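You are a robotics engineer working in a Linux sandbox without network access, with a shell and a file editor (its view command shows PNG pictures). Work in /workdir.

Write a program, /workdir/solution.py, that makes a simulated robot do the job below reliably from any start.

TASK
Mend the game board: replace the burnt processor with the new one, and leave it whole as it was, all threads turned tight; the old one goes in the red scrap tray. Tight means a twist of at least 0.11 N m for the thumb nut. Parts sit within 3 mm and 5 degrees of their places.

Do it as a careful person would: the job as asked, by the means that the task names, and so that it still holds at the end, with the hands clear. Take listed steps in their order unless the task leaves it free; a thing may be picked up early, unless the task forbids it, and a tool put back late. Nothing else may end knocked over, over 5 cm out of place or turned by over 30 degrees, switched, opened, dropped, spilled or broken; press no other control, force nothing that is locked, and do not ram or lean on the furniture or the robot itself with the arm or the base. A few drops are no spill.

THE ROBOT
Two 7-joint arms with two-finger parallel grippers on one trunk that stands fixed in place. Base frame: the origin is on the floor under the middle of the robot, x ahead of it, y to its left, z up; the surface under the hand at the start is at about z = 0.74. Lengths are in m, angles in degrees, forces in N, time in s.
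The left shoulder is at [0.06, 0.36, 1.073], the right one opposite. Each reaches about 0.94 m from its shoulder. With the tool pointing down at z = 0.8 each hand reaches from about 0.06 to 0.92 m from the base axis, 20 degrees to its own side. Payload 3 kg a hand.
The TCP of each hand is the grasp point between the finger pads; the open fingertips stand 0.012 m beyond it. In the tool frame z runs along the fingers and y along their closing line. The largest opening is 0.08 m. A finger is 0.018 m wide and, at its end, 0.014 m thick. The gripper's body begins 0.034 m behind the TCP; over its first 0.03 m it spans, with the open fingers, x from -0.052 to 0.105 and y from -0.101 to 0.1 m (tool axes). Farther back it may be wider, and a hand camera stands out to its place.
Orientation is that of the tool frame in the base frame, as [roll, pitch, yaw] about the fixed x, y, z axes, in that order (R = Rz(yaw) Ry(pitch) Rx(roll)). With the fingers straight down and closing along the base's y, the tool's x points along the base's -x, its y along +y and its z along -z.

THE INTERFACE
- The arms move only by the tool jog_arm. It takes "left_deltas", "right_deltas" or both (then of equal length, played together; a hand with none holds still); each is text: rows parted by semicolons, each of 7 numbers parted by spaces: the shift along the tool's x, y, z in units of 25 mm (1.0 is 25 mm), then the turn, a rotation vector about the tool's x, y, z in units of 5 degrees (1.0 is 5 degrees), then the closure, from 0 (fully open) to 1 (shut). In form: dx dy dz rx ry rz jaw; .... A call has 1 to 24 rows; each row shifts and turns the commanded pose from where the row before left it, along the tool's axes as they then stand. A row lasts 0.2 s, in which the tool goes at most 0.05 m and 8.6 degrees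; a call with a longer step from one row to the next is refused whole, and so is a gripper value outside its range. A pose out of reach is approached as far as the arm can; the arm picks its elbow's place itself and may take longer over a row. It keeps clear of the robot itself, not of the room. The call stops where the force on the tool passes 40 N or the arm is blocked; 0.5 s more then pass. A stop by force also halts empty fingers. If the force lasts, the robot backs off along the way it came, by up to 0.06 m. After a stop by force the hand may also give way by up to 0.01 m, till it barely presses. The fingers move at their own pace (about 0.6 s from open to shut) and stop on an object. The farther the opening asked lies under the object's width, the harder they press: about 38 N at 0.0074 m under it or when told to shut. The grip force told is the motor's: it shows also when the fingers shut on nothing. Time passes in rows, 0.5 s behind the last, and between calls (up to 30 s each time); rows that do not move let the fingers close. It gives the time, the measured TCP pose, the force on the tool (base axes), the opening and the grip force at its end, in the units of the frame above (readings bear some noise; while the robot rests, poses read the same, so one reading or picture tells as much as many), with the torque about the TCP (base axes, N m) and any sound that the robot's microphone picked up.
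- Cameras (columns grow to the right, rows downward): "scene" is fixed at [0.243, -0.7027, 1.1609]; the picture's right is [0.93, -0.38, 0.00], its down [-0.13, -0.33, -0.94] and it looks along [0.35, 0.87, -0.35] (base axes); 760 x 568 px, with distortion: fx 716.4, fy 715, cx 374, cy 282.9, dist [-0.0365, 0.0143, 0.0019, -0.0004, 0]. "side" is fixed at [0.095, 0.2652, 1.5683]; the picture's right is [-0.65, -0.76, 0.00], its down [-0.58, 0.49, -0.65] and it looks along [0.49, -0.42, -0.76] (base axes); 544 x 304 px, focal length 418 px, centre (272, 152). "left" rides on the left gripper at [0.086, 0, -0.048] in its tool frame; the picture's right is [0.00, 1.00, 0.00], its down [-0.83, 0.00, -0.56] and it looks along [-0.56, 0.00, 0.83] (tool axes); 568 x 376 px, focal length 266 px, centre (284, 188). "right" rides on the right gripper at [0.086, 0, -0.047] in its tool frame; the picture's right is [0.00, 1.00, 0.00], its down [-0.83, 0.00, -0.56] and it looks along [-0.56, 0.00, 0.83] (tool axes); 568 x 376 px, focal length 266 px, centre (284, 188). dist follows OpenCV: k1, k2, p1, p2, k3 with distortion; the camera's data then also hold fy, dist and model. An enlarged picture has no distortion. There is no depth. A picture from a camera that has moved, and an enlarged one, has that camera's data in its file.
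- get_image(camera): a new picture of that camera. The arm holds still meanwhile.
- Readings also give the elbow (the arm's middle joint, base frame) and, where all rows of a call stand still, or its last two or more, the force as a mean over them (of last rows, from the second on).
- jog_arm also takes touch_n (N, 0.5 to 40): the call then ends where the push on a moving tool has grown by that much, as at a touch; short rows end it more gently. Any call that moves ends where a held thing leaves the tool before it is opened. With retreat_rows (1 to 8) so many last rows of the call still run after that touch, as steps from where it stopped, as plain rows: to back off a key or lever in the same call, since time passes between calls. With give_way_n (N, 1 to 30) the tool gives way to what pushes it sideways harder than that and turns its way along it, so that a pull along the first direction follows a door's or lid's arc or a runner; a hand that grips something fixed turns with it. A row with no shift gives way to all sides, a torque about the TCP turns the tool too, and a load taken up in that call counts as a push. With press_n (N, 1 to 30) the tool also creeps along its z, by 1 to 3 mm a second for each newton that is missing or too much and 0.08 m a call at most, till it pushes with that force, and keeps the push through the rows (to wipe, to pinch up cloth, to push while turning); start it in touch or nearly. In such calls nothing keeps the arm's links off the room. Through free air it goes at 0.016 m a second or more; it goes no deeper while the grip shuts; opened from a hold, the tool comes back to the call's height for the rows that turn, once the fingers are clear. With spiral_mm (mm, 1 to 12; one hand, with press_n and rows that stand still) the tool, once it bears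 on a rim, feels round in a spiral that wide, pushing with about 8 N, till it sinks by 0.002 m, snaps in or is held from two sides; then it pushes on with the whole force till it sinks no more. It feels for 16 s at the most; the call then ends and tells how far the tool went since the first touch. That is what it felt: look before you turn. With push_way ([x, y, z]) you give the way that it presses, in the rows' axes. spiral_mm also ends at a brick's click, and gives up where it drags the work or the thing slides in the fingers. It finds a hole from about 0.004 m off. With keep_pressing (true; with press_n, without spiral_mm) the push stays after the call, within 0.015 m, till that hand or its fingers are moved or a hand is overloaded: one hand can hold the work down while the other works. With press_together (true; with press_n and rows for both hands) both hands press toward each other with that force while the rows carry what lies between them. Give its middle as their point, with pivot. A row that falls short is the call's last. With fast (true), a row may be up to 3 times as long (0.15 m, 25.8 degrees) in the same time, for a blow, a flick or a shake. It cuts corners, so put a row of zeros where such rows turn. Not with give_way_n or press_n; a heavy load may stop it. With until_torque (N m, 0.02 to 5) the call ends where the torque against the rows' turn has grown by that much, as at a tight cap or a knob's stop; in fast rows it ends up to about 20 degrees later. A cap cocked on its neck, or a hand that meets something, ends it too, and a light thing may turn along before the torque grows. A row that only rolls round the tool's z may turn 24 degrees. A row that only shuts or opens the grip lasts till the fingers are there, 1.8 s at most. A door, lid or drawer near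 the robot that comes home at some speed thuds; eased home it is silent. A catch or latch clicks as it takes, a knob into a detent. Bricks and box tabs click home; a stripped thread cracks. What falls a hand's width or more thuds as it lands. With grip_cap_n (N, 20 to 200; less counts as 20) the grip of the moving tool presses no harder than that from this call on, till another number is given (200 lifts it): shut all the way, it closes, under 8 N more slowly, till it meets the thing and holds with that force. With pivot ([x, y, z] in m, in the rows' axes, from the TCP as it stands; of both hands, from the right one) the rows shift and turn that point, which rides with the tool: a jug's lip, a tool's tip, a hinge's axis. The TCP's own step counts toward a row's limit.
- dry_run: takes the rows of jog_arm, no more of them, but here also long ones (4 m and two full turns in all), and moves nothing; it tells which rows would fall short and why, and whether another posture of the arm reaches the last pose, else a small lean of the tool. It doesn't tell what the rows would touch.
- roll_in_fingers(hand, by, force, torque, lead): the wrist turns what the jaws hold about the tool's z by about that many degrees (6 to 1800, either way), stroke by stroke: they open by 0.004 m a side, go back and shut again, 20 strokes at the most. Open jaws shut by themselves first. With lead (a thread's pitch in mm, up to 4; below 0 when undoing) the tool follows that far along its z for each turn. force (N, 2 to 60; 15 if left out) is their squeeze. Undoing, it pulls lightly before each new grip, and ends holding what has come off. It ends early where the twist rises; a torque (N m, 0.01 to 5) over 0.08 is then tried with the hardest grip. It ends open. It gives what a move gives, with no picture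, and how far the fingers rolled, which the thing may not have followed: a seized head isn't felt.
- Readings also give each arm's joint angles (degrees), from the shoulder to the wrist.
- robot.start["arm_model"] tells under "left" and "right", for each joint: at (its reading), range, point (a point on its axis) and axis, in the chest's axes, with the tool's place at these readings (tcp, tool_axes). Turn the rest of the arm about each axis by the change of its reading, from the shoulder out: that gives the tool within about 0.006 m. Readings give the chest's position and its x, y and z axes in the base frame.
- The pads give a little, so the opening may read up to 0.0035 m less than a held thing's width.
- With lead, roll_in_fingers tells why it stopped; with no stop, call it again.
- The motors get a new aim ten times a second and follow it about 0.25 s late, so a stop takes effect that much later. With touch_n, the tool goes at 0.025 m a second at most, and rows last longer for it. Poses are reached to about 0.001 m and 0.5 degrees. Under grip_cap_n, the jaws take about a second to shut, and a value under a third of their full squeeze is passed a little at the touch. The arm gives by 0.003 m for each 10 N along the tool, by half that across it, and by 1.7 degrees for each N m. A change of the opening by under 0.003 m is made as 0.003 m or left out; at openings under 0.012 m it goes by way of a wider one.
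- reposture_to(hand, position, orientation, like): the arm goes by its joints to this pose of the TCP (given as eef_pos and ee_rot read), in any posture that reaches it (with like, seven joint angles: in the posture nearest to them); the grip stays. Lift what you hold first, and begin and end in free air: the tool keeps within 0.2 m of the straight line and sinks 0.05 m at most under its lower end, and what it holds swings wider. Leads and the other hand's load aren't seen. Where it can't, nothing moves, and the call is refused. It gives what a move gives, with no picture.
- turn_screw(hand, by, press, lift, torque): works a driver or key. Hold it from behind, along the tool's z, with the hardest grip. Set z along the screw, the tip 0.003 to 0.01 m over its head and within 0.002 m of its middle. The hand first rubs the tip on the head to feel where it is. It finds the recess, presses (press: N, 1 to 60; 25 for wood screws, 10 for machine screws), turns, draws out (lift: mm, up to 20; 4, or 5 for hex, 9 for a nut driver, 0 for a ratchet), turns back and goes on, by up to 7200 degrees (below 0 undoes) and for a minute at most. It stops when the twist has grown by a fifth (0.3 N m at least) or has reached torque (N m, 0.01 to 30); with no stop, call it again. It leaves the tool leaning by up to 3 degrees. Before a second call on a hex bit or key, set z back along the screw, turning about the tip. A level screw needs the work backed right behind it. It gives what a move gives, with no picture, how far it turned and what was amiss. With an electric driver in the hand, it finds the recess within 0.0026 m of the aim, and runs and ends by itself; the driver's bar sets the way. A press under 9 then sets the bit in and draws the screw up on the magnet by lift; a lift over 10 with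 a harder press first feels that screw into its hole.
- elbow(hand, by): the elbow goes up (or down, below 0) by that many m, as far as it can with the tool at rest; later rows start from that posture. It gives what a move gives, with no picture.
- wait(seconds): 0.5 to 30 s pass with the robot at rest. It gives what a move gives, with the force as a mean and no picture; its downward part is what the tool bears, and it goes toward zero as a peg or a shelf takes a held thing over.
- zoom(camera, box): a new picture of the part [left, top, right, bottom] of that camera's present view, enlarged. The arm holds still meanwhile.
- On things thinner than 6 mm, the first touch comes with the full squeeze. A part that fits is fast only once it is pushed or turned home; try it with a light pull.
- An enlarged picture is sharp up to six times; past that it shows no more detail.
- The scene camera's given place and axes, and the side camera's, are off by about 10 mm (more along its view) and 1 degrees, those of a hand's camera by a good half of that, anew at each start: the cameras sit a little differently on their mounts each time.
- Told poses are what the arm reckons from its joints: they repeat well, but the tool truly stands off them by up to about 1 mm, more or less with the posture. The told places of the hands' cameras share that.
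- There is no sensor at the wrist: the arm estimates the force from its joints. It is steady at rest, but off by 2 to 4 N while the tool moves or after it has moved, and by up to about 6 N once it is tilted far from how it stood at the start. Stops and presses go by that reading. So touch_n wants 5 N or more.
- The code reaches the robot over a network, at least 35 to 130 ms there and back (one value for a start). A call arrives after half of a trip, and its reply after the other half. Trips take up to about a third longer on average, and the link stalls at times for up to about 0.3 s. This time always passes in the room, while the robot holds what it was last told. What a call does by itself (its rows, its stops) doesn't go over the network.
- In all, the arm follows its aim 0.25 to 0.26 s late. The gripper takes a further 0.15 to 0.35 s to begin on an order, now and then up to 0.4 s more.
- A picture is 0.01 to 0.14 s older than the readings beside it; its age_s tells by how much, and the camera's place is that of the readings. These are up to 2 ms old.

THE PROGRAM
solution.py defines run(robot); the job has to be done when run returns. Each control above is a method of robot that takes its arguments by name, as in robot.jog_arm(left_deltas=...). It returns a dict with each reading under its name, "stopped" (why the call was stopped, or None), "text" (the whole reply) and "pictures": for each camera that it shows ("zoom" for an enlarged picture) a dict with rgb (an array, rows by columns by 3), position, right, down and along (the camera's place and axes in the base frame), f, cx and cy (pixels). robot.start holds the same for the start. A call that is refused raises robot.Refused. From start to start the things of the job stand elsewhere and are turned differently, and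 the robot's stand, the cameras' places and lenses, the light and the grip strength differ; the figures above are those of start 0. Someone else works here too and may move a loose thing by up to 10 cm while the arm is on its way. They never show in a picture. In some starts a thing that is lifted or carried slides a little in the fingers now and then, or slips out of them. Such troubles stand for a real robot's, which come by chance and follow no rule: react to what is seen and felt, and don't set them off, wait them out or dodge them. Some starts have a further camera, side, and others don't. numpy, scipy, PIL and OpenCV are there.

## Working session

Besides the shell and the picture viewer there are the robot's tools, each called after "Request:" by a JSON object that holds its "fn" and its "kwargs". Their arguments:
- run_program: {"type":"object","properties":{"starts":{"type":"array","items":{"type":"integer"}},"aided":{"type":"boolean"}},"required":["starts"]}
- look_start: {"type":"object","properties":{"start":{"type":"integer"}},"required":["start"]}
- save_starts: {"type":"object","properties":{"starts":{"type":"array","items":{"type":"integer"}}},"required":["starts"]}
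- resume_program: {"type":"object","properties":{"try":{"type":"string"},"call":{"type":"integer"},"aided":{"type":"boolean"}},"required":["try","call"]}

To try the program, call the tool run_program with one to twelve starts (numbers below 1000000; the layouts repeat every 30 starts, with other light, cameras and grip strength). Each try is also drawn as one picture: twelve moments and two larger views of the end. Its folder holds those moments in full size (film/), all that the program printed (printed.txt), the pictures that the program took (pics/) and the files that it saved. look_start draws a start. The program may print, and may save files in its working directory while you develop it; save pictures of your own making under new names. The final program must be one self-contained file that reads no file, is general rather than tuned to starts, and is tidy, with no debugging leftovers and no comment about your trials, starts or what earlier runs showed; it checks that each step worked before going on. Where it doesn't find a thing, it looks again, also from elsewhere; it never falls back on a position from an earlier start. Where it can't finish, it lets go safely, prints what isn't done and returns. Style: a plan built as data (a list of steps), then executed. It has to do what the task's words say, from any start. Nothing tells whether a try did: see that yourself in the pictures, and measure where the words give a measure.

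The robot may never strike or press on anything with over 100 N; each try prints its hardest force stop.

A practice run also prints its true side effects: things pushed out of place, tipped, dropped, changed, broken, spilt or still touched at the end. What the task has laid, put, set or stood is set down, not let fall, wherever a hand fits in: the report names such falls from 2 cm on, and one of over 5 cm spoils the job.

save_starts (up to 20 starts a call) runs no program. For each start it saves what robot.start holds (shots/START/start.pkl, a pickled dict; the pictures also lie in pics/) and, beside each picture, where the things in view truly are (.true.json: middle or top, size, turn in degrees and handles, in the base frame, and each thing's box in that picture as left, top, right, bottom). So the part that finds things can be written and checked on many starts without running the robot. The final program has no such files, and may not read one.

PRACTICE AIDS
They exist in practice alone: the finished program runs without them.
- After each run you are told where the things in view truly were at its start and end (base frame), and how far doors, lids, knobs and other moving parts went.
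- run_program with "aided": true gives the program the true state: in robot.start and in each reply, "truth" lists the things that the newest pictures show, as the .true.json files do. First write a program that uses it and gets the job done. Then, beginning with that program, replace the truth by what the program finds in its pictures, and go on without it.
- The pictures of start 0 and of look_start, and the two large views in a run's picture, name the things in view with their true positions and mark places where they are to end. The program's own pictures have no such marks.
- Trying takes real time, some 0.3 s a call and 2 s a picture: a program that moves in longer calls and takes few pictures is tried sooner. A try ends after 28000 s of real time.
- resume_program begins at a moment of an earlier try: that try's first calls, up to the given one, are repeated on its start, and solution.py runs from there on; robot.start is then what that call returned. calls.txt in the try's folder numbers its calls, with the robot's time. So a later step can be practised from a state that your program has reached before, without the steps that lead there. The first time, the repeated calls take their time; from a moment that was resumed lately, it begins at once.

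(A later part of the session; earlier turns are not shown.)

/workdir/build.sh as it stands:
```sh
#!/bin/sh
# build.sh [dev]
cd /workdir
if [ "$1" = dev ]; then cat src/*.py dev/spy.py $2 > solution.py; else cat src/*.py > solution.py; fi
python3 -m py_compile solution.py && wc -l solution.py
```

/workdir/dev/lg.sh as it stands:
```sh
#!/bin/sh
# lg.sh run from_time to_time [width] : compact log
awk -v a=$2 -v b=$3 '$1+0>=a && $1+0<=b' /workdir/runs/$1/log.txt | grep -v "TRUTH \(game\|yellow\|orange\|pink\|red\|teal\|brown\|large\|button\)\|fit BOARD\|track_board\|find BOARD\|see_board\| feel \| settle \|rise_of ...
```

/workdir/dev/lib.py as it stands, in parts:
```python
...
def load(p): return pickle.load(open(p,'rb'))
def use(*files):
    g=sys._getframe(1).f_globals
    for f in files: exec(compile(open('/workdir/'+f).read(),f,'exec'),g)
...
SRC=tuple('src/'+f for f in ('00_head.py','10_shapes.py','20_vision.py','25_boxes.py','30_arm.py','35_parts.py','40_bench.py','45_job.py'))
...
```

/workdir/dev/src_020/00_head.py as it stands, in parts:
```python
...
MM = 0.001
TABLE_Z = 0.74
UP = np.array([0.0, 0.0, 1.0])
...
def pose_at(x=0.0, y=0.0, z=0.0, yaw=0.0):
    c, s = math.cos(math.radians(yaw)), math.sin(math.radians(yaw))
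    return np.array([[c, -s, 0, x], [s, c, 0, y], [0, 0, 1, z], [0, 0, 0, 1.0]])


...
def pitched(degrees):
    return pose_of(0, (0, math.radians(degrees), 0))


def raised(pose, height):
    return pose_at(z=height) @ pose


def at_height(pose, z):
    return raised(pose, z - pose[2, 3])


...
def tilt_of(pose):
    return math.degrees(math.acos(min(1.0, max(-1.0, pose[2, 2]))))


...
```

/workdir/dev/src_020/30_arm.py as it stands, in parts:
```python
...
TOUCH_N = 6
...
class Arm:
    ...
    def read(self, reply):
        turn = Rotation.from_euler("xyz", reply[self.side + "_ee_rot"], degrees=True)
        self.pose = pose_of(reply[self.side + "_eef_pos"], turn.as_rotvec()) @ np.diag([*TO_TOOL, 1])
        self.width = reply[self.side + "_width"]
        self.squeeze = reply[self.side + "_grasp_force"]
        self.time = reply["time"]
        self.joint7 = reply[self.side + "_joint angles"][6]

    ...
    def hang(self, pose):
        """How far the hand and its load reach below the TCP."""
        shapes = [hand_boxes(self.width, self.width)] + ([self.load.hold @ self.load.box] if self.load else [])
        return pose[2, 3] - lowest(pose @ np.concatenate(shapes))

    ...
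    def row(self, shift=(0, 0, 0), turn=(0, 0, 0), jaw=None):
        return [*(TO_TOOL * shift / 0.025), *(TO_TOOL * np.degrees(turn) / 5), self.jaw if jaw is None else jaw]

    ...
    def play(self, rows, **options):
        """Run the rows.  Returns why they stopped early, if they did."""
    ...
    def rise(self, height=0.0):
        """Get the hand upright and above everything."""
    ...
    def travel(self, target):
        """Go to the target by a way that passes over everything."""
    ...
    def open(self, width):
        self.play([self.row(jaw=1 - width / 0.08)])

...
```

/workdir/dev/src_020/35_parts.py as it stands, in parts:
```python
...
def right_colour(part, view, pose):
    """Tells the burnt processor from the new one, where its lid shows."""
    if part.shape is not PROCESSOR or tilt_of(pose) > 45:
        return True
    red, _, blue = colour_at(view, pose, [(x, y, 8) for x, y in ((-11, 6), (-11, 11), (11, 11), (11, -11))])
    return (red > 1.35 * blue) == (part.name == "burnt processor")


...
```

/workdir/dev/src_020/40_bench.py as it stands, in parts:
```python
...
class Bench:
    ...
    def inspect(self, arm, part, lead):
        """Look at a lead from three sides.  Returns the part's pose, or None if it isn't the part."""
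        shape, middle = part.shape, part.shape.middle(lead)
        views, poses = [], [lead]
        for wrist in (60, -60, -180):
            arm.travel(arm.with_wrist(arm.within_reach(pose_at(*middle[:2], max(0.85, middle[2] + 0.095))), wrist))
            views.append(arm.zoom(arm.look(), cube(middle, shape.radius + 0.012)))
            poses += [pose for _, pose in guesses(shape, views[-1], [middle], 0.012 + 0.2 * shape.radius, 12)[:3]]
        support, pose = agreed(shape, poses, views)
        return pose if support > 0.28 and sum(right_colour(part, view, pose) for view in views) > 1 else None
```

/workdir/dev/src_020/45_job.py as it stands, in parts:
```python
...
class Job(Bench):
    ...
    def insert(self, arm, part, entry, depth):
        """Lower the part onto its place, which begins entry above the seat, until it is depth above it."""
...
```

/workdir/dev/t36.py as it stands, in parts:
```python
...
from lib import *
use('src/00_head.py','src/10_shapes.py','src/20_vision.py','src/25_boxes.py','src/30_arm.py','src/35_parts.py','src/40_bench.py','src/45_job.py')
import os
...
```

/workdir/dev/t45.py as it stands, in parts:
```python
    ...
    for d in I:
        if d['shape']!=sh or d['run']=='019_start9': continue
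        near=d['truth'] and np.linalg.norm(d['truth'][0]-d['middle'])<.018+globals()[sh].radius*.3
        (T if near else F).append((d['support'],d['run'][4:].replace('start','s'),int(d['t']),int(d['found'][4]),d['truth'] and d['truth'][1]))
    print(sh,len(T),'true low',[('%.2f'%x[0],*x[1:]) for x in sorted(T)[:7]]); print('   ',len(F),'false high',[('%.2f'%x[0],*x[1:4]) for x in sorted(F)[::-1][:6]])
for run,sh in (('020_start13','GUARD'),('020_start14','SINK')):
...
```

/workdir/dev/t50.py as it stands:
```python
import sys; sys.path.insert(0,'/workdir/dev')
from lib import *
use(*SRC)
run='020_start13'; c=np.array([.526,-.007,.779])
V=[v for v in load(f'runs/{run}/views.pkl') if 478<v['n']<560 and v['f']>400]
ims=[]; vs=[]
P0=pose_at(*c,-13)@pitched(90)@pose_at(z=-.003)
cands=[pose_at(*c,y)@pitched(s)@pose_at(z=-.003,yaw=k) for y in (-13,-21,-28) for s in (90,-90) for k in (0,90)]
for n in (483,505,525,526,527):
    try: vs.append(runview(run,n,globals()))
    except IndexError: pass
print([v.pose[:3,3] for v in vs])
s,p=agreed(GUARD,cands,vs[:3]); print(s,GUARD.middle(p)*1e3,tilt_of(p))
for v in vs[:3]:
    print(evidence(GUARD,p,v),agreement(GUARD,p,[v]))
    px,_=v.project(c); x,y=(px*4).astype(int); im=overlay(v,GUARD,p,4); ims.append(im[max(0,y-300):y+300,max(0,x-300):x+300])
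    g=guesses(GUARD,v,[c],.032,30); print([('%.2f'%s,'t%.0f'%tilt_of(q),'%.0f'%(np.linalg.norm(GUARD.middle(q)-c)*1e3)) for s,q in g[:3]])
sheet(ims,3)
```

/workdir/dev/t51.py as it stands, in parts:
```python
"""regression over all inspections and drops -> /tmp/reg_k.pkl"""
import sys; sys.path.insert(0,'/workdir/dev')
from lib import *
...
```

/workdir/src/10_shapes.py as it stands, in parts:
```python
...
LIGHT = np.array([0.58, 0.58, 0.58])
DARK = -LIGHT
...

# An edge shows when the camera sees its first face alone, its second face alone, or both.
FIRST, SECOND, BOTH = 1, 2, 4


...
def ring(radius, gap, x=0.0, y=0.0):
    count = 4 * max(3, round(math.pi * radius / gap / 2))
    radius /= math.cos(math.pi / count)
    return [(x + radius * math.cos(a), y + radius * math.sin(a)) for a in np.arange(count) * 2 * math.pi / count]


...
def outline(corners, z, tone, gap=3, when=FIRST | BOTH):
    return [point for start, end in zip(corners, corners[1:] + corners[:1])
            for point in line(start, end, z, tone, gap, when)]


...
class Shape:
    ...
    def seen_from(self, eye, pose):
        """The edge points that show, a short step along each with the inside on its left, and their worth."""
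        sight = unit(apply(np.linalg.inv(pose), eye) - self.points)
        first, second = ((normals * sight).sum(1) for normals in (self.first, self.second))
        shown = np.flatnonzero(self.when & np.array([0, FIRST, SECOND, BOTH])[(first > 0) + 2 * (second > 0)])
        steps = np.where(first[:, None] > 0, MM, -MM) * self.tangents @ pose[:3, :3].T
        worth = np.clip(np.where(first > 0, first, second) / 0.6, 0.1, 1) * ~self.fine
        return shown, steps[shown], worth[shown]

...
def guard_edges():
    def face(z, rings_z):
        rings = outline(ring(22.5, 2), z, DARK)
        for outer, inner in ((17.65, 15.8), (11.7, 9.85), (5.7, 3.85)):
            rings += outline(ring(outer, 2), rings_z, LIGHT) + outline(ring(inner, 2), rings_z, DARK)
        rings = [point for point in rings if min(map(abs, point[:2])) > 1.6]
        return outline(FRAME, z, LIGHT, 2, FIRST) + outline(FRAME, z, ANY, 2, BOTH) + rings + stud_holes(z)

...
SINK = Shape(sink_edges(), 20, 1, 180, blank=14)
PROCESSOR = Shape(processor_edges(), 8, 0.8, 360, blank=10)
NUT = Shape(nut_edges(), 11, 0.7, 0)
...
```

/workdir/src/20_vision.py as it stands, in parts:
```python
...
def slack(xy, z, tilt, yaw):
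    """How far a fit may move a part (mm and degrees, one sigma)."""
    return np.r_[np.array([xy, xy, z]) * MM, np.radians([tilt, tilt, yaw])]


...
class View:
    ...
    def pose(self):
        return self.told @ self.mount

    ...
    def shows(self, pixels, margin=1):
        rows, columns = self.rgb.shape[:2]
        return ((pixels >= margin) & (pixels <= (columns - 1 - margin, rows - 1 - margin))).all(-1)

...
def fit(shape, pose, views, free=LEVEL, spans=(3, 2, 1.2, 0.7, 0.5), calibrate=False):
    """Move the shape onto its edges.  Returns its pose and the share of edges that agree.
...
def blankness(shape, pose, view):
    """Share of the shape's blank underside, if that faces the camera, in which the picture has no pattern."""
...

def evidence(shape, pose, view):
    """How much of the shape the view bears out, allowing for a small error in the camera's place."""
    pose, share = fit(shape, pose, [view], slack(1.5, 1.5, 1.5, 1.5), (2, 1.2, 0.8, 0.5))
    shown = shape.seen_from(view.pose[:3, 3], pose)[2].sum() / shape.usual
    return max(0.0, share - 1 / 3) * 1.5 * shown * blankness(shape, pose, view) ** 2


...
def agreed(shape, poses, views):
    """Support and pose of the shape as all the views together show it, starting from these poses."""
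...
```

```bash
cd /workdir; dev/lg.sh 020_start14 600 640 190 | grep -v "TRUTH" | head -50; echo ------; dev/lg.sh 020_start17 285 312 190 | grep -v TRUTH | head -40
```

```text
 600.9  384  . r n8 {t6} -> [514.5, -7.7, 800.2] w64.0 g0 F[0.2, 0.2, 1.6] j7 -12 
 603.0  385  . r n7 {t6} -> [517.2, -4.5, 769.2] w64.0 g0 F[-0.8, 0.8, 2.1] j7 -11 
 603.8  386  . r n1  -> [517.0, -4.6, 771.7] w64.0 g0 F[-0.1, 1.0, 0.0] j7 -11 
 604.6  387  . r n1  -> [517.1, -4.5, 771.8] w64.0 g0 F[-0.2, 1.1, 0.1] j7 -11 
 605.4  388  . r n1  -> [517.2, -4.5, 770.7] w64.0 g0 F[-0.3, 0.1, 0.1] j7 -11 
 606.2  389  . r n1  -> [516.7, -5.5, 769.6] w64.0 g0 F[0.6, 0.9, 0.2] j7 -11 
 607.0  390  . r n1  -> [517.2, -4.4, 769.6] w64.0 g0 F[1.1, 0.1, 0.8] j7 -11 
 607.8  391  . r n1  -> [517.1, -4.5, 769.5] w64.0 g0 F[1.1, 0.0, 0.7] j7 -11 
 607.8  391  settled [ 0.13  0.35 -0.38] yaw 0.13 tilt 7.12
 609.2  392  . r n1 cap -> [517.1, -4.5, 769.5] w49.1 g25 F[1.1, 0.0, 0.7] j7 -11 
 609.2  392  lift right <fan guard loose> (-0.9 -0.0 -13.1 y-90.0 t12.0)
 613.2  393  . r n17 {t9} -> [516.3, -5.3, 846.5] w49.1 g25 F[-0.3, 0.6, 0.2] j7 -13 
 614.2  394  . r n2  -> [516.7, -5.3, 847.0] w49.1 g25 F[-0.3, 0.2, -0.1] j7 -12 
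 614.2  394  hold (-0.9 -0.0 -13.1 y-90.0 t12.0)
 614.2  394  park right <fan guard hand>
 614.2  394  free_spot <fan guard hand> 0.1200 => (403.2 -175.6 740.0 y-30.6 t0.0) cpu0.0
 614.2  394  set_down right <fan guard hand> (403.2 -175.6 740.0 y-30.6 t0.0) mat -12.0000
 614.2  395  . dry every row is in reach
 614.2  395  choose right <fan guard hand> [[1.0000 (403.2 -175.6 753.6 y-120.6 t12.0) 0.0640] [0.8333 (403.2  => [(403.2 -175.6 753.6 y59.4 t12.0) 0.0640] cpu0.0
 617.6  396  . r n13  -> [402.6, -174.9, 844.8] w49.1 g25 F[-0.4, 1.9, 1.4] j7 -29 
 618.8  397  . r n3  -> [402.3, -174.8, 844.6] w49.1 g25 F[0.2, 0.6, 0.8] j7 -64 
 620.4  398  . r n5  -> [402.4, -174.5, 772.9] w49.1 g25 F[0.4, -0.4, 2.1] j7 -80 
 622.6  399  . r n8 {t6} -> [402.2, -174.8, 753.9] w49.1 g25 F[-0.1, 1.3, 1.8] j7 -81 STOP stopped in row 8 (right hand): the force on the tool passed its limit at 40 N (the readings are fro
 622.6  399  release right <fan guard hand> mat
 623.8  400  . r n1  -> [402.1, -174.8, 753.9] w64.2 g0 F[-0.1, 0.9, 1.8] j7 -81 
 625.5  401  . r n4  -> [402.6, -174.5, 840.0] w64.2 g0 F[-0.1, 0.4, -1.0] j7 -66 
 626.7  402  . r n3  -> [402.3, -174.3, 840.1] w64.2 g0 F[-0.2, 2.2, 0.7] j7 -29 
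 626.7  402  locate right <fan guard mat>
 626.7  402  see_standing right <fan guard mat>
 627.5  403  . r n1  -> [402.2, -174.3, 844.6] w64.2 g0 F[0.0, 0.9, -0.3] j7 -30 
 630.5  404  . r n12  -> [403.2, -173.1, 844.5] w64.2 g0 F[0.5, 0.7, 0.3] j7 29 
 631.3  405  . r n1  -> [403.2, -173.1, 844.6] w64.2 g0 F[0.6, 0.6, 0.3] j7 29 
 631.3  406  spot right view406 <fan guard mat> 0.7400
 631.3  406  find GUARD view406 [ 0.403 -0.173] 0.1300 0.7400 => [[(403.0 -172.9 740.0 y149.5 t0.0) 1.0000]] cpu0.4
 631.3  406  examine right view406 <fan guard mat> (403.0 -172.9 740.0 y149.5 t0.0) 
 631.3  407  fit GUARD [view407] (403.0 -172.9 740.0 y149.5 t0.0) => (403.0 -172.9 740.1 y149.4 t0.1) 1.00
 631.3  407  examine => (403.0 -172.9 740.1 y149.4 t0.1)
 631.3  407  spot => (403.0 -172.9 740.1 y-30.6 t0.0)
 631.3  407  see_standing => True
 631.3  407  located <fan guard mat> (403.0 -172.9 740.1 y-30.6 t0.0)
 631.3  407 bring fan mat
 631.3  407  rest right
 633.6  408  . r n6  -> [403.1, -173.4, 1000.5] w64.2 g0 F[-0.7, 1.0, -1.3] j7 26 
 637.1  409  . r n14  -> [581.1, -519.7, 999.7] w64.2 g0 F[-0.5, 1.1, 0.7] j7 -18 
 637.1  409  locate left <fan seat>
 637.1  409  see_seated left <fan seat>
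------
 285.3  163  . l n1  -> [469.1, 112.6, 757.3] w27.9 g0 F[0.1, 3.6, 2.0] j7 27 
 286.2  164  . l n1  -> [469.1, 112.6, 757.3] w27.9 g0 F[0.1, 3.4, 2.1] j7 27 
 287.0  165  . l n1  -> [469.8, 113.6, 758.9] w27.9 g0 F[2.2, 2.9, 2.0] j7 27 
 287.9  166  . l n1  -> [469.7, 113.5, 757.5] w27.9 g0 F[1.7, 3.4, 1.7] j7 27 
 288.8  167  . l n1  -> [469.7, 113.5, 757.7] w27.9 g0 F[1.7, 3.5, 1.7] j7 27 
 288.8  167  settled [ 0.32  0.42 -0.08] yaw -0.18 tilt 47.00
 290.6  168  . l n1 cap -> [469.0, 112.8, 757.3] w15.1 g26 F[0.8, 2.8, 0.5] j7 27 
 290.6  168  lift left <first nut loose> (1.4 0.0 -11.5 y-96.1 t48.0)
 295.3  169  . l n20 {t9} -> [468.3, 113.0, 846.8] w15.1 g26 F[-1.7, 0.8, 1.4] j7 33 
 297.7  170  . l n9  -> [468.2, 112.5, 847.3] w15.1 g26 F[-0.5, 1.2, 0.6] j7 80 
 297.7  170  hold (1.4 0.0 -11.5 y-96.1 t48.0)
 297.7  170  park left <first nut hand>
 297.7  170  free_spot <first nut hand> 0.1200 => (460.9 106.4 740.0 y-45.8 t0.0) cpu0.0
 297.7  170  set_down left <first nut hand> (460.9 106.4 740.0 y-45.8 t0.0) mat -26.0000
 297.7  171  . dry every row is in reach
 297.7  171  choose left <first nut hand> [[1.0000 (460.9 106.4 754.7 y-129.8 t26.0) 0.0280] [0.8333 (460.9 10 => [(460.9 106.4 754.7 y50.2 t26.0) 0.0280] cpu0.0
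 298.7  172  . l n1  -> [459.9, 105.6, 845.8] w15.1 g26 F[-0.2, 0.9, 1.3] j7 82 
 300.5  173  . l n5  -> [459.9, 105.1, 845.4] w15.1 g26 F[0.2, -0.9, 0.1] j7 119 
 302.2  174  . l n5  -> [460.0, 105.0, 774.4] w15.1 g26 F[1.7, -0.3, 1.4] j7 109 
 304.5  175  . l n8 {t6} -> [460.1, 105.5, 755.0] w15.1 g26 F[1.0, -0.2, 1.9] j7 100 STOP stopped in row 8 (left hand): the force on the tool passed its limit at 40 N (the readings are from 
 304.5  175  release left <first nut hand> loose
 305.8  176  . l n1  -> [460.1, 105.5, 755.0] w28.1 g0 F[1.0, 0.0, 1.3] j7 100 
 307.2  177  . l n4  -> [460.1, 105.2, 841.4] w28.1 g0 F[0.5, -0.7, 1.3] j7 100 
 308.9  178  . l n5  -> [459.7, 105.2, 842.8] w28.1 g0 F[0.0, 0.4, -0.4] j7 69 
 308.9  178  locate left <first nut loose>
 308.9  178  trace left <first nut loose>
 310.1  179  . l n2  -> [460.4, 105.8, 874.5] w28.1 g0 F[0.7, -0.2, 1.7] j7 74 
```

```bash
cd /workdir; ls runs/020_start8 | head; grep -h "passed its limit" runs/0[12]*/log.txt | cut -c1-420; grep -il "hardest" runs/020_start8/* 2>/dev/null; grep -n "1228\.\|1227\.\|1224\.\|1225\." runs/020_start8/log.txt | cut -c1-200 | tail -8; tail -3 runs/020_start8/calls.txt
```

```text
calls.txt
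film
film.png
log.txt
pics
printed.txt
solution.py
views.pkl
 152.8   96         . jog_ l n3  -> [458.6, 113.4, 780.5] w28.2 g0 F[-1.5, 0.1, 0.0] M0.04 j7 37 STOP stopped in row 3 (left hand): the force on the tool passed its limit at 40 N (the readings are from after the stop); the commanded pose is now the measured one
 162.4  105         . jog_ l n3  -> [460.7, 111.8, 777.9] w28.3 g0 F[0.0, -1.8, -0.3] M-0.03 j7 34 STOP stopped in row 3 (left hand): the force on the tool passed its limit at 40 N (the readings are from after the stop); the commanded pose is now the measured one
 387.0  205       . jog_ r n24  -> [430.0, 196.6, 1001.0] w11.9 g0 F[1.8, 0.8, -0.9] M-0.08 j7 38 STOP stopped in row 12 (right hand): the force on the tool passed its limit at 40 N (the readings are from after the stop) (hand on the other arm); the commanded pose is now the measured one
1083.5  648           . jog_ r n7  -> [742.8, -46.0, 869.6] w12.0 g0 F[0.6, 0.2, 0.6] M0.03 j7 54 STOP stopped in row 7 (right hand): the force on the tool passed its limit at 40 N (the readings are from after the stop); the commanded pose is now the measured one
 622.6  399           . jog_ r n8 {'touch_n': 6} -> [402.2, -174.8, 753.9] w49.1 g25 F[-0.1, 1.3, 1.8] M-0.10 j7 -81 STOP stopped in row 8 (right hand): the force on the tool passed its limit at 40 N (the readings are from after the stop); the commanded pose is now the measured one
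 304.5  175           . jog_ l n8 {'touch_n': 6} -> [460.1, 105.5, 755.0] w15.1 g26 F[1.0, -0.2, 1.9] M0.31 j7 100 STOP stopped in row 8 (left hand): the force on the tool passed its limit at 40 N (the readings are from after the stop); the commanded pose is now the measured one
 913.9  529           . jog_ r n1  -> [410.4, -3.0, 752.3] w64.3 g0 F[2.3, 1.6, -0.5] M-0.02 j7 -42 STOP stopped in row 1 (right hand): the force on the tool passed its limit at 40 N (the readings are from after the stop); the commanded pose is now the measured one
1228.6  776         . jog_ l n7 {'touch_n': 6} -> [599.2, -31.1, 766.8] w40.0 g0 F[-0.2, 1.3, 0.1] M0.15 j7 -126 STOP stopped in row 6 (left hand): the force on the tool passed its limit at 40 N (the readings are from after the stop); the commanded pose is now the measured one
1537:1224.1  774       . jog_ l n5  -> [597.8, -31.6, 841.0] w40.0 g0 F[-0.1, -1.0, 0.2] M0.14 j7 -129 
1538:1224.1  774     feel [0.7879 0.0050]
1542:1228.6  776         . jog_ l n7 {'touch_n': 6} -> [599.2, -31.1, 766.8] w40.0 g0 F[-0.2, 1.3, 0.1] M0.15 j7 -126 STOP stopped in row 6 (left hand): the force on the tool passed its limit at 40 N 
1543:1228.6  776     feel => True
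1544:1228.6  776   !! pick Trouble the hand can't get down to the burnt processor
1545:1228.6  776 !! bring Trouble the hand can't get down to the burnt processor
1546:1228.6  776 recover 
1547:1228.6  776   feel [0.8398 0.0040]
925 1526.5 s jog_arm
926 1527.2 s jog_arm
927 1527.2 s get_image
```

```bash
cd /workdir; dev/lg.sh 020_start17 880 935 200 | grep -v "TRUTH \(thumb\|heat\|cool\)" | head -60
```

```text
 881.0  515  . r n17  -> [449.6, -50.8, 980.5] w69.9 g0 F[0.9, 0.2, 1.7] j7 -2 
 884.6  516  . r n15 {t6} -> [450.4, 9.0, 981.2] w69.9 g0 F[1.7, -0.2, 2.9] j7 -1 
 885.4  517  . r n1  -> [450.4, 8.8, 981.2] w69.9 g0 F[1.8, -0.1, 2.8] j7 -1 
 885.4  517  settled [-0.  -0.22 -0.54] yaw -0.30 tilt 90.30
 887.5  518  . r n1 cap -> [450.3, 9.0, 980.5] w49.3 g24 F[1.7, 0.2, 2.4] j7 -1 
 888.7  519  . l n1  -> [450.5, 30.5, 981.8] w69.9 g0 F[-2.4, 2.2, 1.2] j7 -104 
 888.7  519  rest left
 889.8  520  . l n2  -> [449.9, 80.0, 981.1] w69.9 g0 F[-1.3, 2.0, 2.0] j7 -103 
 893.8  521  . l n17  -> [450.9, 230.2, 981.0] w69.9 g0 F[-0.5, -0.1, 1.0] j7 -55 
 894.7  522  . l n1  -> [450.1, 231.2, 1000.8] w69.9 g0 F[-0.5, 1.1, 0.8] j7 -55 
 898.5  523  . l n16  -> [580.5, 520.5, 998.9] w69.9 g0 F[-1.5, 0.4, 0.0] j7 -24 
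 898.5  523  turn_over => right
 898.5  523  hold (0.0 0.0 -13.6 y-180.0 t0.0)
 898.5  523  park right <fan guard hand>
 898.5  523  free_spot <fan guard hand> 0.0700 => (410.9 -3.6 740.0 y-46.0 t0.0) cpu0.0
 898.5  523  set_down right <fan guard hand> (410.9 -3.6 740.0 y-46.0 t0.0) mat 0.0000
 898.5  523  choose right <fan guard hand> [[1.0000 (410.9 -3.6 753.6 y-46.0 t0.0) 0.0640] [0.8333 (410.9 -3.6 => [(410.9 -3.6 753.6 y134.0 t0.0) 0.0640] cpu0.0
 900.0  524  . r n4  -> [450.0, -40.9, 980.9] w49.3 g24 F[1.3, 2.2, 2.4] j7 -2 
 904.0  525  . r n17  -> [449.7, -191.4, 980.8] w49.3 g25 F[0.8, 0.8, -0.1] j7 43 
 909.0  526  . r n21  -> [410.6, -3.3, 840.3] w49.3 g25 F[1.4, -0.1, 1.5] j7 -49 
 910.6  527  . r n5  -> [410.0, -3.2, 772.8] w49.3 g25 F[1.4, 1.2, 0.8] j7 -43 
 912.9  528  . r n8 {t6} -> [410.2, -3.1, 752.2] w49.3 g25 F[0.2, -0.3, 3.9] j7 -42 
 912.9  528  release right <fan guard hand> mat
 913.9  529  . r n1  -> [410.4, -3.0, 752.3] w64.3 g0 F[2.3, 1.6, -0.5] j7 -42 STOP stopped in row 1 (right hand): the force on the tool passed its limit at 40 N (the readings are from after the stop)
 915.4  530  . r n4  -> [410.5, -3.7, 839.2] w64.3 g0 F[0.9, -0.2, -1.1] j7 -49 
 915.4  530  locate right <fan guard mat>
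 915.4  530  see_standing right <fan guard mat>
 916.2  531  . r n1  -> [410.7, -3.6, 844.6] w64.3 g0 F[2.0, 0.4, -0.7] j7 -49 
 918.3  532  . r n7  -> [410.2, -2.9, 845.0] w64.3 g0 F[1.9, 0.1, -0.7] j7 70 
 919.1  533  . r n1  -> [410.1, -2.9, 844.9] w64.3 g0 F[1.9, 0.1, -0.6] j7 70 
 919.1  534  TRUTH fan guard1 [410, -3, 743] yaw 134 tilt 0
 919.1  534  spot right view534 <fan guard mat> 0.7400
 919.1  534  find GUARD view534 [ 0.41  -0.003] 0.1300 0.7400 => [[(410.9 -3.0 740.0 y133.8 t0.0) 0.9913]] cpu0.4
 919.1  534  examine right view534 <fan guard mat> (410.9 -3.0 740.0 y133.8 t0.0) 
 919.1  535  fit GUARD [view535] (410.9 -3.0 740.0 y133.8 t0.0) => (410.8 -3.0 740.2 y133.8 t0.1) 1.00
 919.1  535  examine => (410.8 -3.0 740.2 y133.8 t0.1)
 919.1  535  spot => (410.8 -3.0 740.2 y-46.2 t0.0)
 919.1  535  see_standing => True
 919.1  535  located <fan guard mat> (410.8 -3.0 740.2 y-46.2 t0.0)
 919.1  535 bring fan mat
 919.1  535  locate right <fan seat>
 919.1  535  see_seated right <fan seat>
 920.9  536  . r n2  -> [409.7, -3.1, 874.7] w64.3 g0 F[0.6, 0.5, -0.1] j7 66 
 923.3  537  . r n9  -> [609.5, -34.5, 875.6] w64.3 g0 F[0.5, -0.3, 1.2] j7 93 
 924.2  538  . r n1  -> [609.3, -34.5, 875.7] w64.3 g0 F[0.5, -0.3, 1.1] j7 93 
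 924.2  539  board (610.0 -34.4 740.1 y-46.1 t0.0)
 924.2  539  examine right view539 <fan seat> (610.0 -34.4 785.1 y-46.1 t0.0) 
 924.2  540  fit FAN [view540] (610.0 -34.4 785.1 y-46.1 t0.0) => (610.4 -34.4 785.0 y-45.9 t0.2) 0.98
 924.2  540  examine => (610.4 -34.4 785.0 y-45.9 t0.2)
 924.2  540  see_seated => True
 924.2  540  located <fan seat> (610.4 -34.4 785.1 y-45.9 t0.0)
 924.2  540  pick right <fan seat> mat
 924.2  540  plan_grasp right <fan seat> mat
 924.2  540  plan_grasp => [(610.4 -34.4 801.0 y-45.9 t0.0) 0.0640]
 926.4  541  . r n2  -> [610.4, -34.9, 839.0] w64.3 g0 F[1.1, -0.5, 0.8] j7 95 
 928.8  542  . r n9 {t6} -> [610.3, -33.4, 800.8] w64.3 g0 F[0.6, -1.1, 0.9] j7 97 
 929.7  543  . r n1  -> [610.3, -33.6, 800.9] w64.3 g0 F[0.5, -1.2, 0.9] j7 97 
 930.5  544  . r n1  -> [609.8, -34.9, 800.7] w64.3 g0 F[1.3, 0.1, 0.5] j7 97 
 931.4  545  . r n1  -> [610.7, -33.9, 801.1] w64.3 g0 F[1.0, 0.2, 0.0] j7 97 
 932.3  546  . r n1  -> [610.9, -34.0, 801.2] w64.3 g0 F[1.1, 0.2, -0.1] j7 97 
```

```bash
cd /workdir; cat > dev/x5.py <<'E'


# ======================= development only: how hard is a fingertip touch on the mat?
STEP = 5 * MM
def _touches(job):
    arm = job.use(job.arms[1])
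    arm.jaw = 0.3
    for k, lean in enumerate((0, 0, 0, 12, -20, 30, 0, 45)):
        hand = pose_at(0.40 + 0.004 * k, -0.06, 0.8, 20 * k - 40) @ pitched(lean)
        hand = at_height(hand, TABLE_Z + arm.hang(hand))
        arm.travel(raised(hand, 0.0153 + 0.0007 * k))
        rows = [arm.row(UP @ arm.aim[:3, :3] * -STEP)] * round(0.028 / STEP)
        why = arm.play(rows, touch_n=TOUCH_N)
        print(lean, "%.1f" % ((arm.pose[2, 3] - hand[2, 3]) / MM), (why or "")[30:75])
        arm.rise()
PLAN = [("touch", _touches)]
E
./build.sh dev dev/x5.py; cat > dev/t52.py <<'E'
import sys; sys.path.insert(0,'/workdir/dev')
from lib import *
use(*SRC)
R=load('/tmp/reg_0.pkl')+load('/tmp/reg_1.pkl')
for sh in ('NUT','GUARD','FAN','SINK','PROCESSOR'):
    T=[];F=[]
    for d in R:
        if d['shape']!=sh or d['run']=='019_start9': continue
        per=d['per']; q=np.mean(np.maximum(0,per[:,0]-1/3)*1.5*per[:,2]**2)
        ok=d['err']<.005 and abs(tilt_of(d['pose'])-d['truth'][1])<10
        (T if ok else F).append((round(d['s'],2),round(q,2),d['run'][1:].replace('_start','s'),int(d['t']),int(tilt_of(d['pose'])),int(d['err']*1e3)))
    print(sh,len(T),'true low',sorted(T)[:6]); print('      by q',sorted(T,key=lambda x:x[1])[:4]); print('   ',len(F),'false high',sorted(F)[::-1][:7]);print('      by q',sorted(F,key=lambda x:-x[1])[:5])
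E
python3 dev/t52.py | sed 's/np.float64//g; s/[()]\([0-9.]*\)[()]/\1/g'
```

```text
1788 solution.py
NUT 82 true low [0.44), 0.43, '20s20', 204, 90, 1), 0.53), 0.54, '20s8', 158, 0, 0), 0.56), 0.65, '20s14', 277, 90, 0), 0.56), 0.68, '20s20', 640, 89, 0), 0.58), 0.69, '20s17', 259, 91, 1), 0.58), 0.7, '20s13', 384, 89, 0)]
      by q [0.44), 0.43, '20s20', 204, 90, 1), 0.74), 0.52, '20s13', 514, 179, 0), 0.75), 0.53, '20s17', 169, 179, 0), 0.53), 0.54, '20s8', 158, 0, 0)]
    0 false high []
      by q []
GUARD 31 true low [0.57), 0.57, '20s21', 546, 179, 2), 0.6), 0.6, '19s28', 291, 179, 0), 0.61), 0.62, '14s2', 0, 153, 1), 0.64), 0.64, '20s21', 430, 173, 1), 0.65), 0.65, '20s16', 554, 166, 1), 0.65), 0.65, '20s17', 604, 159, 1)]
      by q [0.57), 0.57, '20s21', 546, 179, 2), 0.6), 0.6, '19s28', 291, 179, 0), 0.61), 0.62, '14s2', 0, 153, 1), 0.64), 0.64, '20s21', 430, 173, 1)]
    2 false high [0.71), 0.71, '20s21', 485, 179, 145), 0.71), 0.71, '20s17', 829, 179, 236)]
      by q [0.71), 0.71, '20s17', 829, 179, 236), 0.71), 0.71, '20s21', 485, 179, 145)]
FAN 29 true low [0.29), 0.46, '20s11', 543, 123, 1), 0.43), 0.78, '20s11', 664, 90, 0), 0.44), 0.77, '14s10', 0, 90, 0), 0.47), 0.76, '14s5', 0, 90, 0), 0.5), 0.66, '20s23', 475, 170, 0), 0.51), 0.67, '20s21', 723, 159, 1)]
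      by q [0.29), 0.46, '20s11', 543, 123, 1), 0.5), 0.66, '20s23', 475, 170, 0), 0.51), 0.67, '20s21', 723, 159, 1), 0.53), 0.7, '20s8', 636, 170, 0)]
    2 false high [0.55), 0.74, '20s23', 569, 179, 159), 0.1), 0.16, '14s6', 0, 91, 5)]
      by q [0.55), 0.74, '20s23', 569, 179, 159), 0.1), 0.16, '14s6', 0, 91, 5)]
SINK 40 true low [0.17), 0.48, '20s14', 1081, 89, 0), 0.19), 0.47, '20s14', 1379, 89, 0), 0.21), 0.51, '20s14', 1767, 89, 0), 0.21), 0.51, '20s14', 1817, 89, 0), 0.21), 0.52, '20s14', 870, 89, 0), 0.21), 0.53, '20s14', 956, 89, 0)]
      by q [0.19), 0.47, '20s14', 1379, 89, 0), 0.17), 0.48, '20s14', 1081, 89, 0), 0.21), 0.51, '20s14', 1817, 89, 0), 0.21), 0.51, '20s14', 1767, 89, 0)]
    6 false high [0.05), 0.06, '20s14', 1567, 42, 33), 0.05), 0.05, '20s14', 1516, 41, 16), 0.04), 0.07, '20s14', 984, 112, 33), 0.03), 0.14, '20s14', 1589, 61, 246), 0.02), 0.02, '20s14', 1662, 28, 106), 0.02), 0.02, '20s14', 1243, 71, 98)]
      by q [0.03), 0.14, '20s14', 1589, 61, 246), 0.04), 0.07, '20s14', 984, 112, 33), 0.05), 0.06, '20s14', 1567, 42, 33), 0.05), 0.05, '20s14', 1516, 41, 16), 0.02), 0.02, '20s14', 1243, 71, 98)]
PROCESSOR 38 true low [0.45), 0.6, '14s10', 0, 175, 0), 0.55), 0.75, '20s11', 1141, 179, 0), 0.57), 0.78, '20s11', 1219, 179, 0), 0.58), 0.8, '14s5', 0, 179, 0), 0.59), 0.8, '14s5', 0, 179, 0), 0.6), 0.81, '14s4', 0, 178, 0)]
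      by q [0.45), 0.6, '14s10', 0, 175, 0), 0.71), 0.71, '14s0', 0, 5, 1), 0.55), 0.75, '20s11', 1141, 179, 0), 0.57), 0.78, '20s11', 1219, 179, 0)]
    27 false high [0.33), 0.33, '20s16', 1568, 4, 52), 0.28), 0.28, '20s8', 1327, 0, 122), 0.26), 0.26, '20s8', 1077, 11, 80), 0.24), 0.24, '20s8', 1289, 1, 120), 0.2), 0.2, '20s16', 1228, 10, 50), 0.19), 0.19, '20s8', 1030, 32, 82), 0.18), 0.19, '20s16', 1614, 26, 54)]
      by q [0.33), 0.33, '20s16', 1568, 4, 52), 0.28), 0.28, '20s8', 1327, 0, 122), 0.26), 0.26, '20s8', 1077, 11, 80), 0.24), 0.24, '20s8', 1289, 1, 120), 0.14), 0.22, '20s8', 1156, 79, 166)]
```

Request:
{"fn": "run_program", "kwargs": {"starts": [8,17], "aided": true}}

```text
start 8: the program ran to its end; ended at 64 s after 42 calls; force stops 0; side effects: none; picture: runs/021_start8/film.png
truly, at the start (base frame, m): game board middle [0.641, -0.084, 0.776], turned -102.0 degrees; heat sink middle [0.645, -0.065, 0.775], turned -102.0 degrees; cooling fan middle [0.645, -0.065, 0.792], turned -102.0 degrees; fan guard middle [0.645, -0.064, 0.803], turned -102.0 degrees; new processor middle [0.711, -0.371, 0.756], turned -78.0 degrees; thumb nut middle [0.63, -0.041, 0.811], turned -102.0 degrees; thumb nut middle [0.66, -0.088, 0.811], turned -102.0 degrees; burnt processor middle [0.645, -0.065, 0.761], turned -102.0 degrees; game scrap top [0.697, 0.169, 0.744], turned -110.0 degrees; red scrap tray middle [0.697, 0.169, 0.755], turned -110.0 degrees; pink spares tray middle [0.711, -0.371, 0.755], turned -78.0 degrees
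truly, at the end (base frame, m): game board middle [0.641, -0.084, 0.776], turned -102.0 degrees; heat sink middle [0.645, -0.065, 0.775], turned -102.0 degrees; cooling fan middle [0.645, -0.065, 0.792], turned -102.0 degrees; fan guard middle [0.645, -0.064, 0.803], turned -102.0 degrees; new processor middle [0.711, -0.371, 0.756], turned -78.0 degrees; thumb nut middle [0.63, -0.041, 0.811], turned -102.0 degrees; thumb nut middle [0.66, -0.088, 0.811], turned -102.0 degrees; game scrap top [0.697, 0.169, 0.744], turned -110.0 degrees; teal handheld middle [0.67, 0.61, 0.749], turned 0.0 degrees; brown mailer right inner wall middle [0.526, 0.67, 0.741], turned to 0.0 degrees (shut 90.0, open 0.0); yellow cloth middle [0.739, 0.437, 0.756], its own corners [[0.715, 0.505, 0.741], [0.664, 0.422, 0.741], [0.794, 0.317, 0.741], [0.834, 0.495, 0.741]], 34% lying open; brown mailer right outer wall middle [0.526, 0.735, 0.741], turned to -0.0 degrees (shut 90.0, open 0.0); brown mailer right back ear middle [0.61, 0.743, 0.741], turned to 0.0 degrees (shut 90.0, open 0.0); red scrap tray middle [0.697, 0.169, 0.755], turned -110.0 degrees; brown mailer right lid wing middle [0.697, 0.754, 0.741], turned to 0.0 degrees (shut 90.0, open 0.0); brown mailer right front ear middle [0.441, 0.743, 0.741], turned to -0.0 degrees (shut 90.0, open 0.0)
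truly, parts that move: brown mailer right inner wall turns from 90 (shut) to 0 (open) degrees: 0 at the start, 0 to 0 on the way, 0 at the end; brown mailer right outer wall turns from 90 (shut) to 0 (open) degrees: -0 at the start, -0 to -0 on the way, -0 at the end; brown mailer right back ear turns from 90 (shut) to 0 (open) degrees: 0 at the start, 0 to 0 on the way, 0 at the end; brown mailer right lid wing turns from 90 (shut) to 0 (open) degrees: 0 at the start, 0 to 0 on the way, 0 at the end; brown mailer right front ear turns from 90 (shut) to 0 (open) degrees: -0 at the start, -0 to -0 on the way, -0 at the end
0 0.2  the force on the tool changed by as much as 
0 0.3  the force on the tool changed by as much as 
0 0.4  the force on the tool changed by as much as 
12 0.3  the force on the tool changed by as much as 
-20 0.7  the force on the tool changed by as much as 
30 0.2  the force on the tool changed by as much as 
0 0.4  the force on the tool changed by as much as 
45 -0.0  the force on the tool changed by as much as 
The board is mended.
sim time 64, calls 42

start 17: the program ran to its end; ended at 68 s after 42 calls; force stops 0; side effects: none; picture: runs/021_start17/film.png
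truly, at the start (base frame, m): game board middle [0.596, -0.047, 0.776], turned -136.0 degrees; heat sink middle [0.61, -0.033, 0.775], turned -136.0 degrees; cooling fan middle [0.61, -0.033, 0.792], turned -136.0 degrees; fan guard middle [0.611, -0.033, 0.803], turned -136.0 degrees; new processor middle [0.604, -0.249, 0.756], turned -92.0 degrees; thumb nut middle [0.611, -0.005, 0.811], turned -136.0 degrees; thumb nut middle [0.61, -0.062, 0.811], turned -136.0 degrees; game scrap top [0.61, 0.274, 0.744], turned -74.0 degrees; pink spares tray middle [0.604, -0.249, 0.755], turned -92.0 degrees; red scrap tray middle [0.61, 0.274, 0.755], turned -74.0 degrees; orange t-shirt middle [0.649, -0.53, 0.77], its own corners (two of the hem, then the upper outer ends) [[0.571, -0.509, 0.742], [0.638, -0.559, 0.745], [0.636, -0.615, 0.741], [0.593, -0.441, 0.741]], the middle of its top edge [0.746, -0.555, 0.749], 18% lying open
truly, at the end (base frame, m): game board middle [0.596, -0.047, 0.776], turned -136.0 degrees; heat sink middle [0.61, -0.033, 0.775], turned -136.0 degrees; cooling fan middle [0.61, -0.033, 0.792], turned -136.0 degrees; fan guard middle [0.611, -0.033, 0.803], turned -136.0 degrees; new processor middle [0.604, -0.249, 0.756], turned -92.0 degrees; thumb nut middle [0.611, -0.005, 0.811], turned -136.0 degrees; thumb nut middle [0.61, -0.062, 0.811], turned -136.0 degrees; game scrap top [0.61, 0.274, 0.744], turned -74.0 degrees; yellow cloth middle [0.639, 0.487, 0.756], its own corners [[0.615, 0.555, 0.741], [0.564, 0.472, 0.741], [0.694, 0.367, 0.741], [0.734, 0.545, 0.741]], 34% lying open; pink spares tray middle [0.604, -0.249, 0.755], turned -92.0 degrees; red scrap tray middle [0.61, 0.274, 0.755], turned -74.0 degrees
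truly, parts that move: brown mailer right inner wall turns from 90 (shut) to 0 (open) degrees: 0 at the start, 0 to 0 on the way, 0 at the end; brown mailer right wall top turns from 90 (shut) to 0 (open) degrees: 0 at the start, 0 to 0 on the way, 0 at the end; brown mailer right back ear turns from 90 (shut) to 0 (open) degrees: 0 at the start, 0 to 0 on the way, 0 at the end; brown mailer right lid wing turns from 90 (shut) to 0 (open) degrees: 0 at the start, 0 to 0 on the way, 0 at the end
0 0.3  the force on the tool changed by as much as 
0 0.7  the force on the tool changed by as much as 
0 0.5  the force on the tool changed by as much as 
12 0.7  the force on the tool changed by as much as 
-20 0.3  the force on the tool changed by as much as 
30 3.0  the force on the tool changed by as much as 
0 17.6  the force on the tool changed by as much as 
45 0.7  the force on the tool changed by as much as 
The board is mended.
sim time 68, calls 42
```

```bash
cd /workdir; python3 - <<'E'
def sub(f,a,b):
    s=open(f).read(); assert s.count(a)==1,(f,a,s.count(a)); open(f,'w').write(s.replace(a,b))
sub('src/10_shapes.py','''# An edge shows when the camera sees its first face alone, its second face alone, or both.
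FIRST, SECOND, BOTH = 1, 2, 4
''','''# An edge shows when the camera sees its first face alone, its second alone, both, or the first head on.
FIRST, SECOND, BOTH, HEAD_ON = 1, 2, 4, 8
''')
sub('src/10_shapes.py','''        shown = np.flatnonzero(self.when & np.array([0, FIRST, SECOND, BOTH])[(first > 0) + 2 * (second > 0)])
''','''        case = np.array([0, FIRST, SECOND, BOTH])[(first > 0) + 2 * (second > 0)] + HEAD_ON * (first > 0.58)
        shown = np.flatnonzero(self.when & case)
''')
sub('src/10_shapes.py','''            rings += outline(ring(outer, 2), rings_z, LIGHT) + outline(ring(inner, 2), rings_z, DARK)
''','''            rings += outline(ring(outer, 2), rings_z, LIGHT, 3, HEAD_ON) + outline(ring(inner, 2), rings_z, DARK, 3, HEAD_ON)
''')
sub('src/20_vision.py','''def evidence(shape, pose, view):
    """How much of the shape the view bears out, allowing for a small error in the camera's place."""
    pose, share = fit(shape, pose, [view], slack(1.5, 1.5, 1.5, 1.5), (2, 1.2, 0.8, 0.5))
    shown = shape.seen_from(view.pose[:3, 3], pose)[2].sum() / shape.usual
    return max(0.0, share - 1 / 3) * 1.5 * shown * blankness(shape, pose, view) ** 2
''','''def likeness(shape, pose, view):
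    """How like the shape the view looks there, from 0 to 1, allowing for a small error in the camera's place."""
    pose, share = fit(shape, pose, [view], slack(1.5, 1.5, 1.5, 1.5), (2, 1.2, 0.8, 0.5))
    return max(0.0, share - 1 / 3) * 1.5 * blankness(shape, pose, view) ** 2


def evidence(shape, pose, view):
    """The likeness, weighted by how much of the shape shows."""
    return likeness(shape, pose, view) * shape.seen_from(view.pose[:3, 3], pose)[2].sum() / shape.usual
''')
sub('src/40_bench.py','''        support, pose = agreed(shape, poses, views)
        return pose if support > 0.28 and sum(right_colour(part, view, pose) for view in views) > 1 else None
''','''        _, pose = agreed(shape, poses, views)
        alike = np.mean([likeness(shape, pose, view) for view in views]) > 0.37
        return pose if alike and sum(right_colour(part, view, pose) for view in views) > 1 else None
''')
E
python3 dev/t50.py
```

```text
[array([ 0.39, -0.03,  0.99]), array([ 0.58, -0.11,  0.99]), array([0.62, 0.04, 0.99]), array([0.62, 0.04, 0.99])]
0.16377910622994596 [526.29  -6.99 779.11] 90.12762474255383
0.2279827301731628 0.5975609756097561
[('0.08', 't94', '9'), ('0.08', 't95', '9'), ('0.07', 't86', '9')]
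0.08245167920117082 0.4530612244897959
[('0.13', 't111', '21'), ('0.12', 't111', '22'), ('0.12', 't111', '16')]
0.1809029093155042 0.6408163265306123
[('0.06', 't66', '22'), ('0.05', 't66', '30'), ('0.05', 't113', '17')]
```

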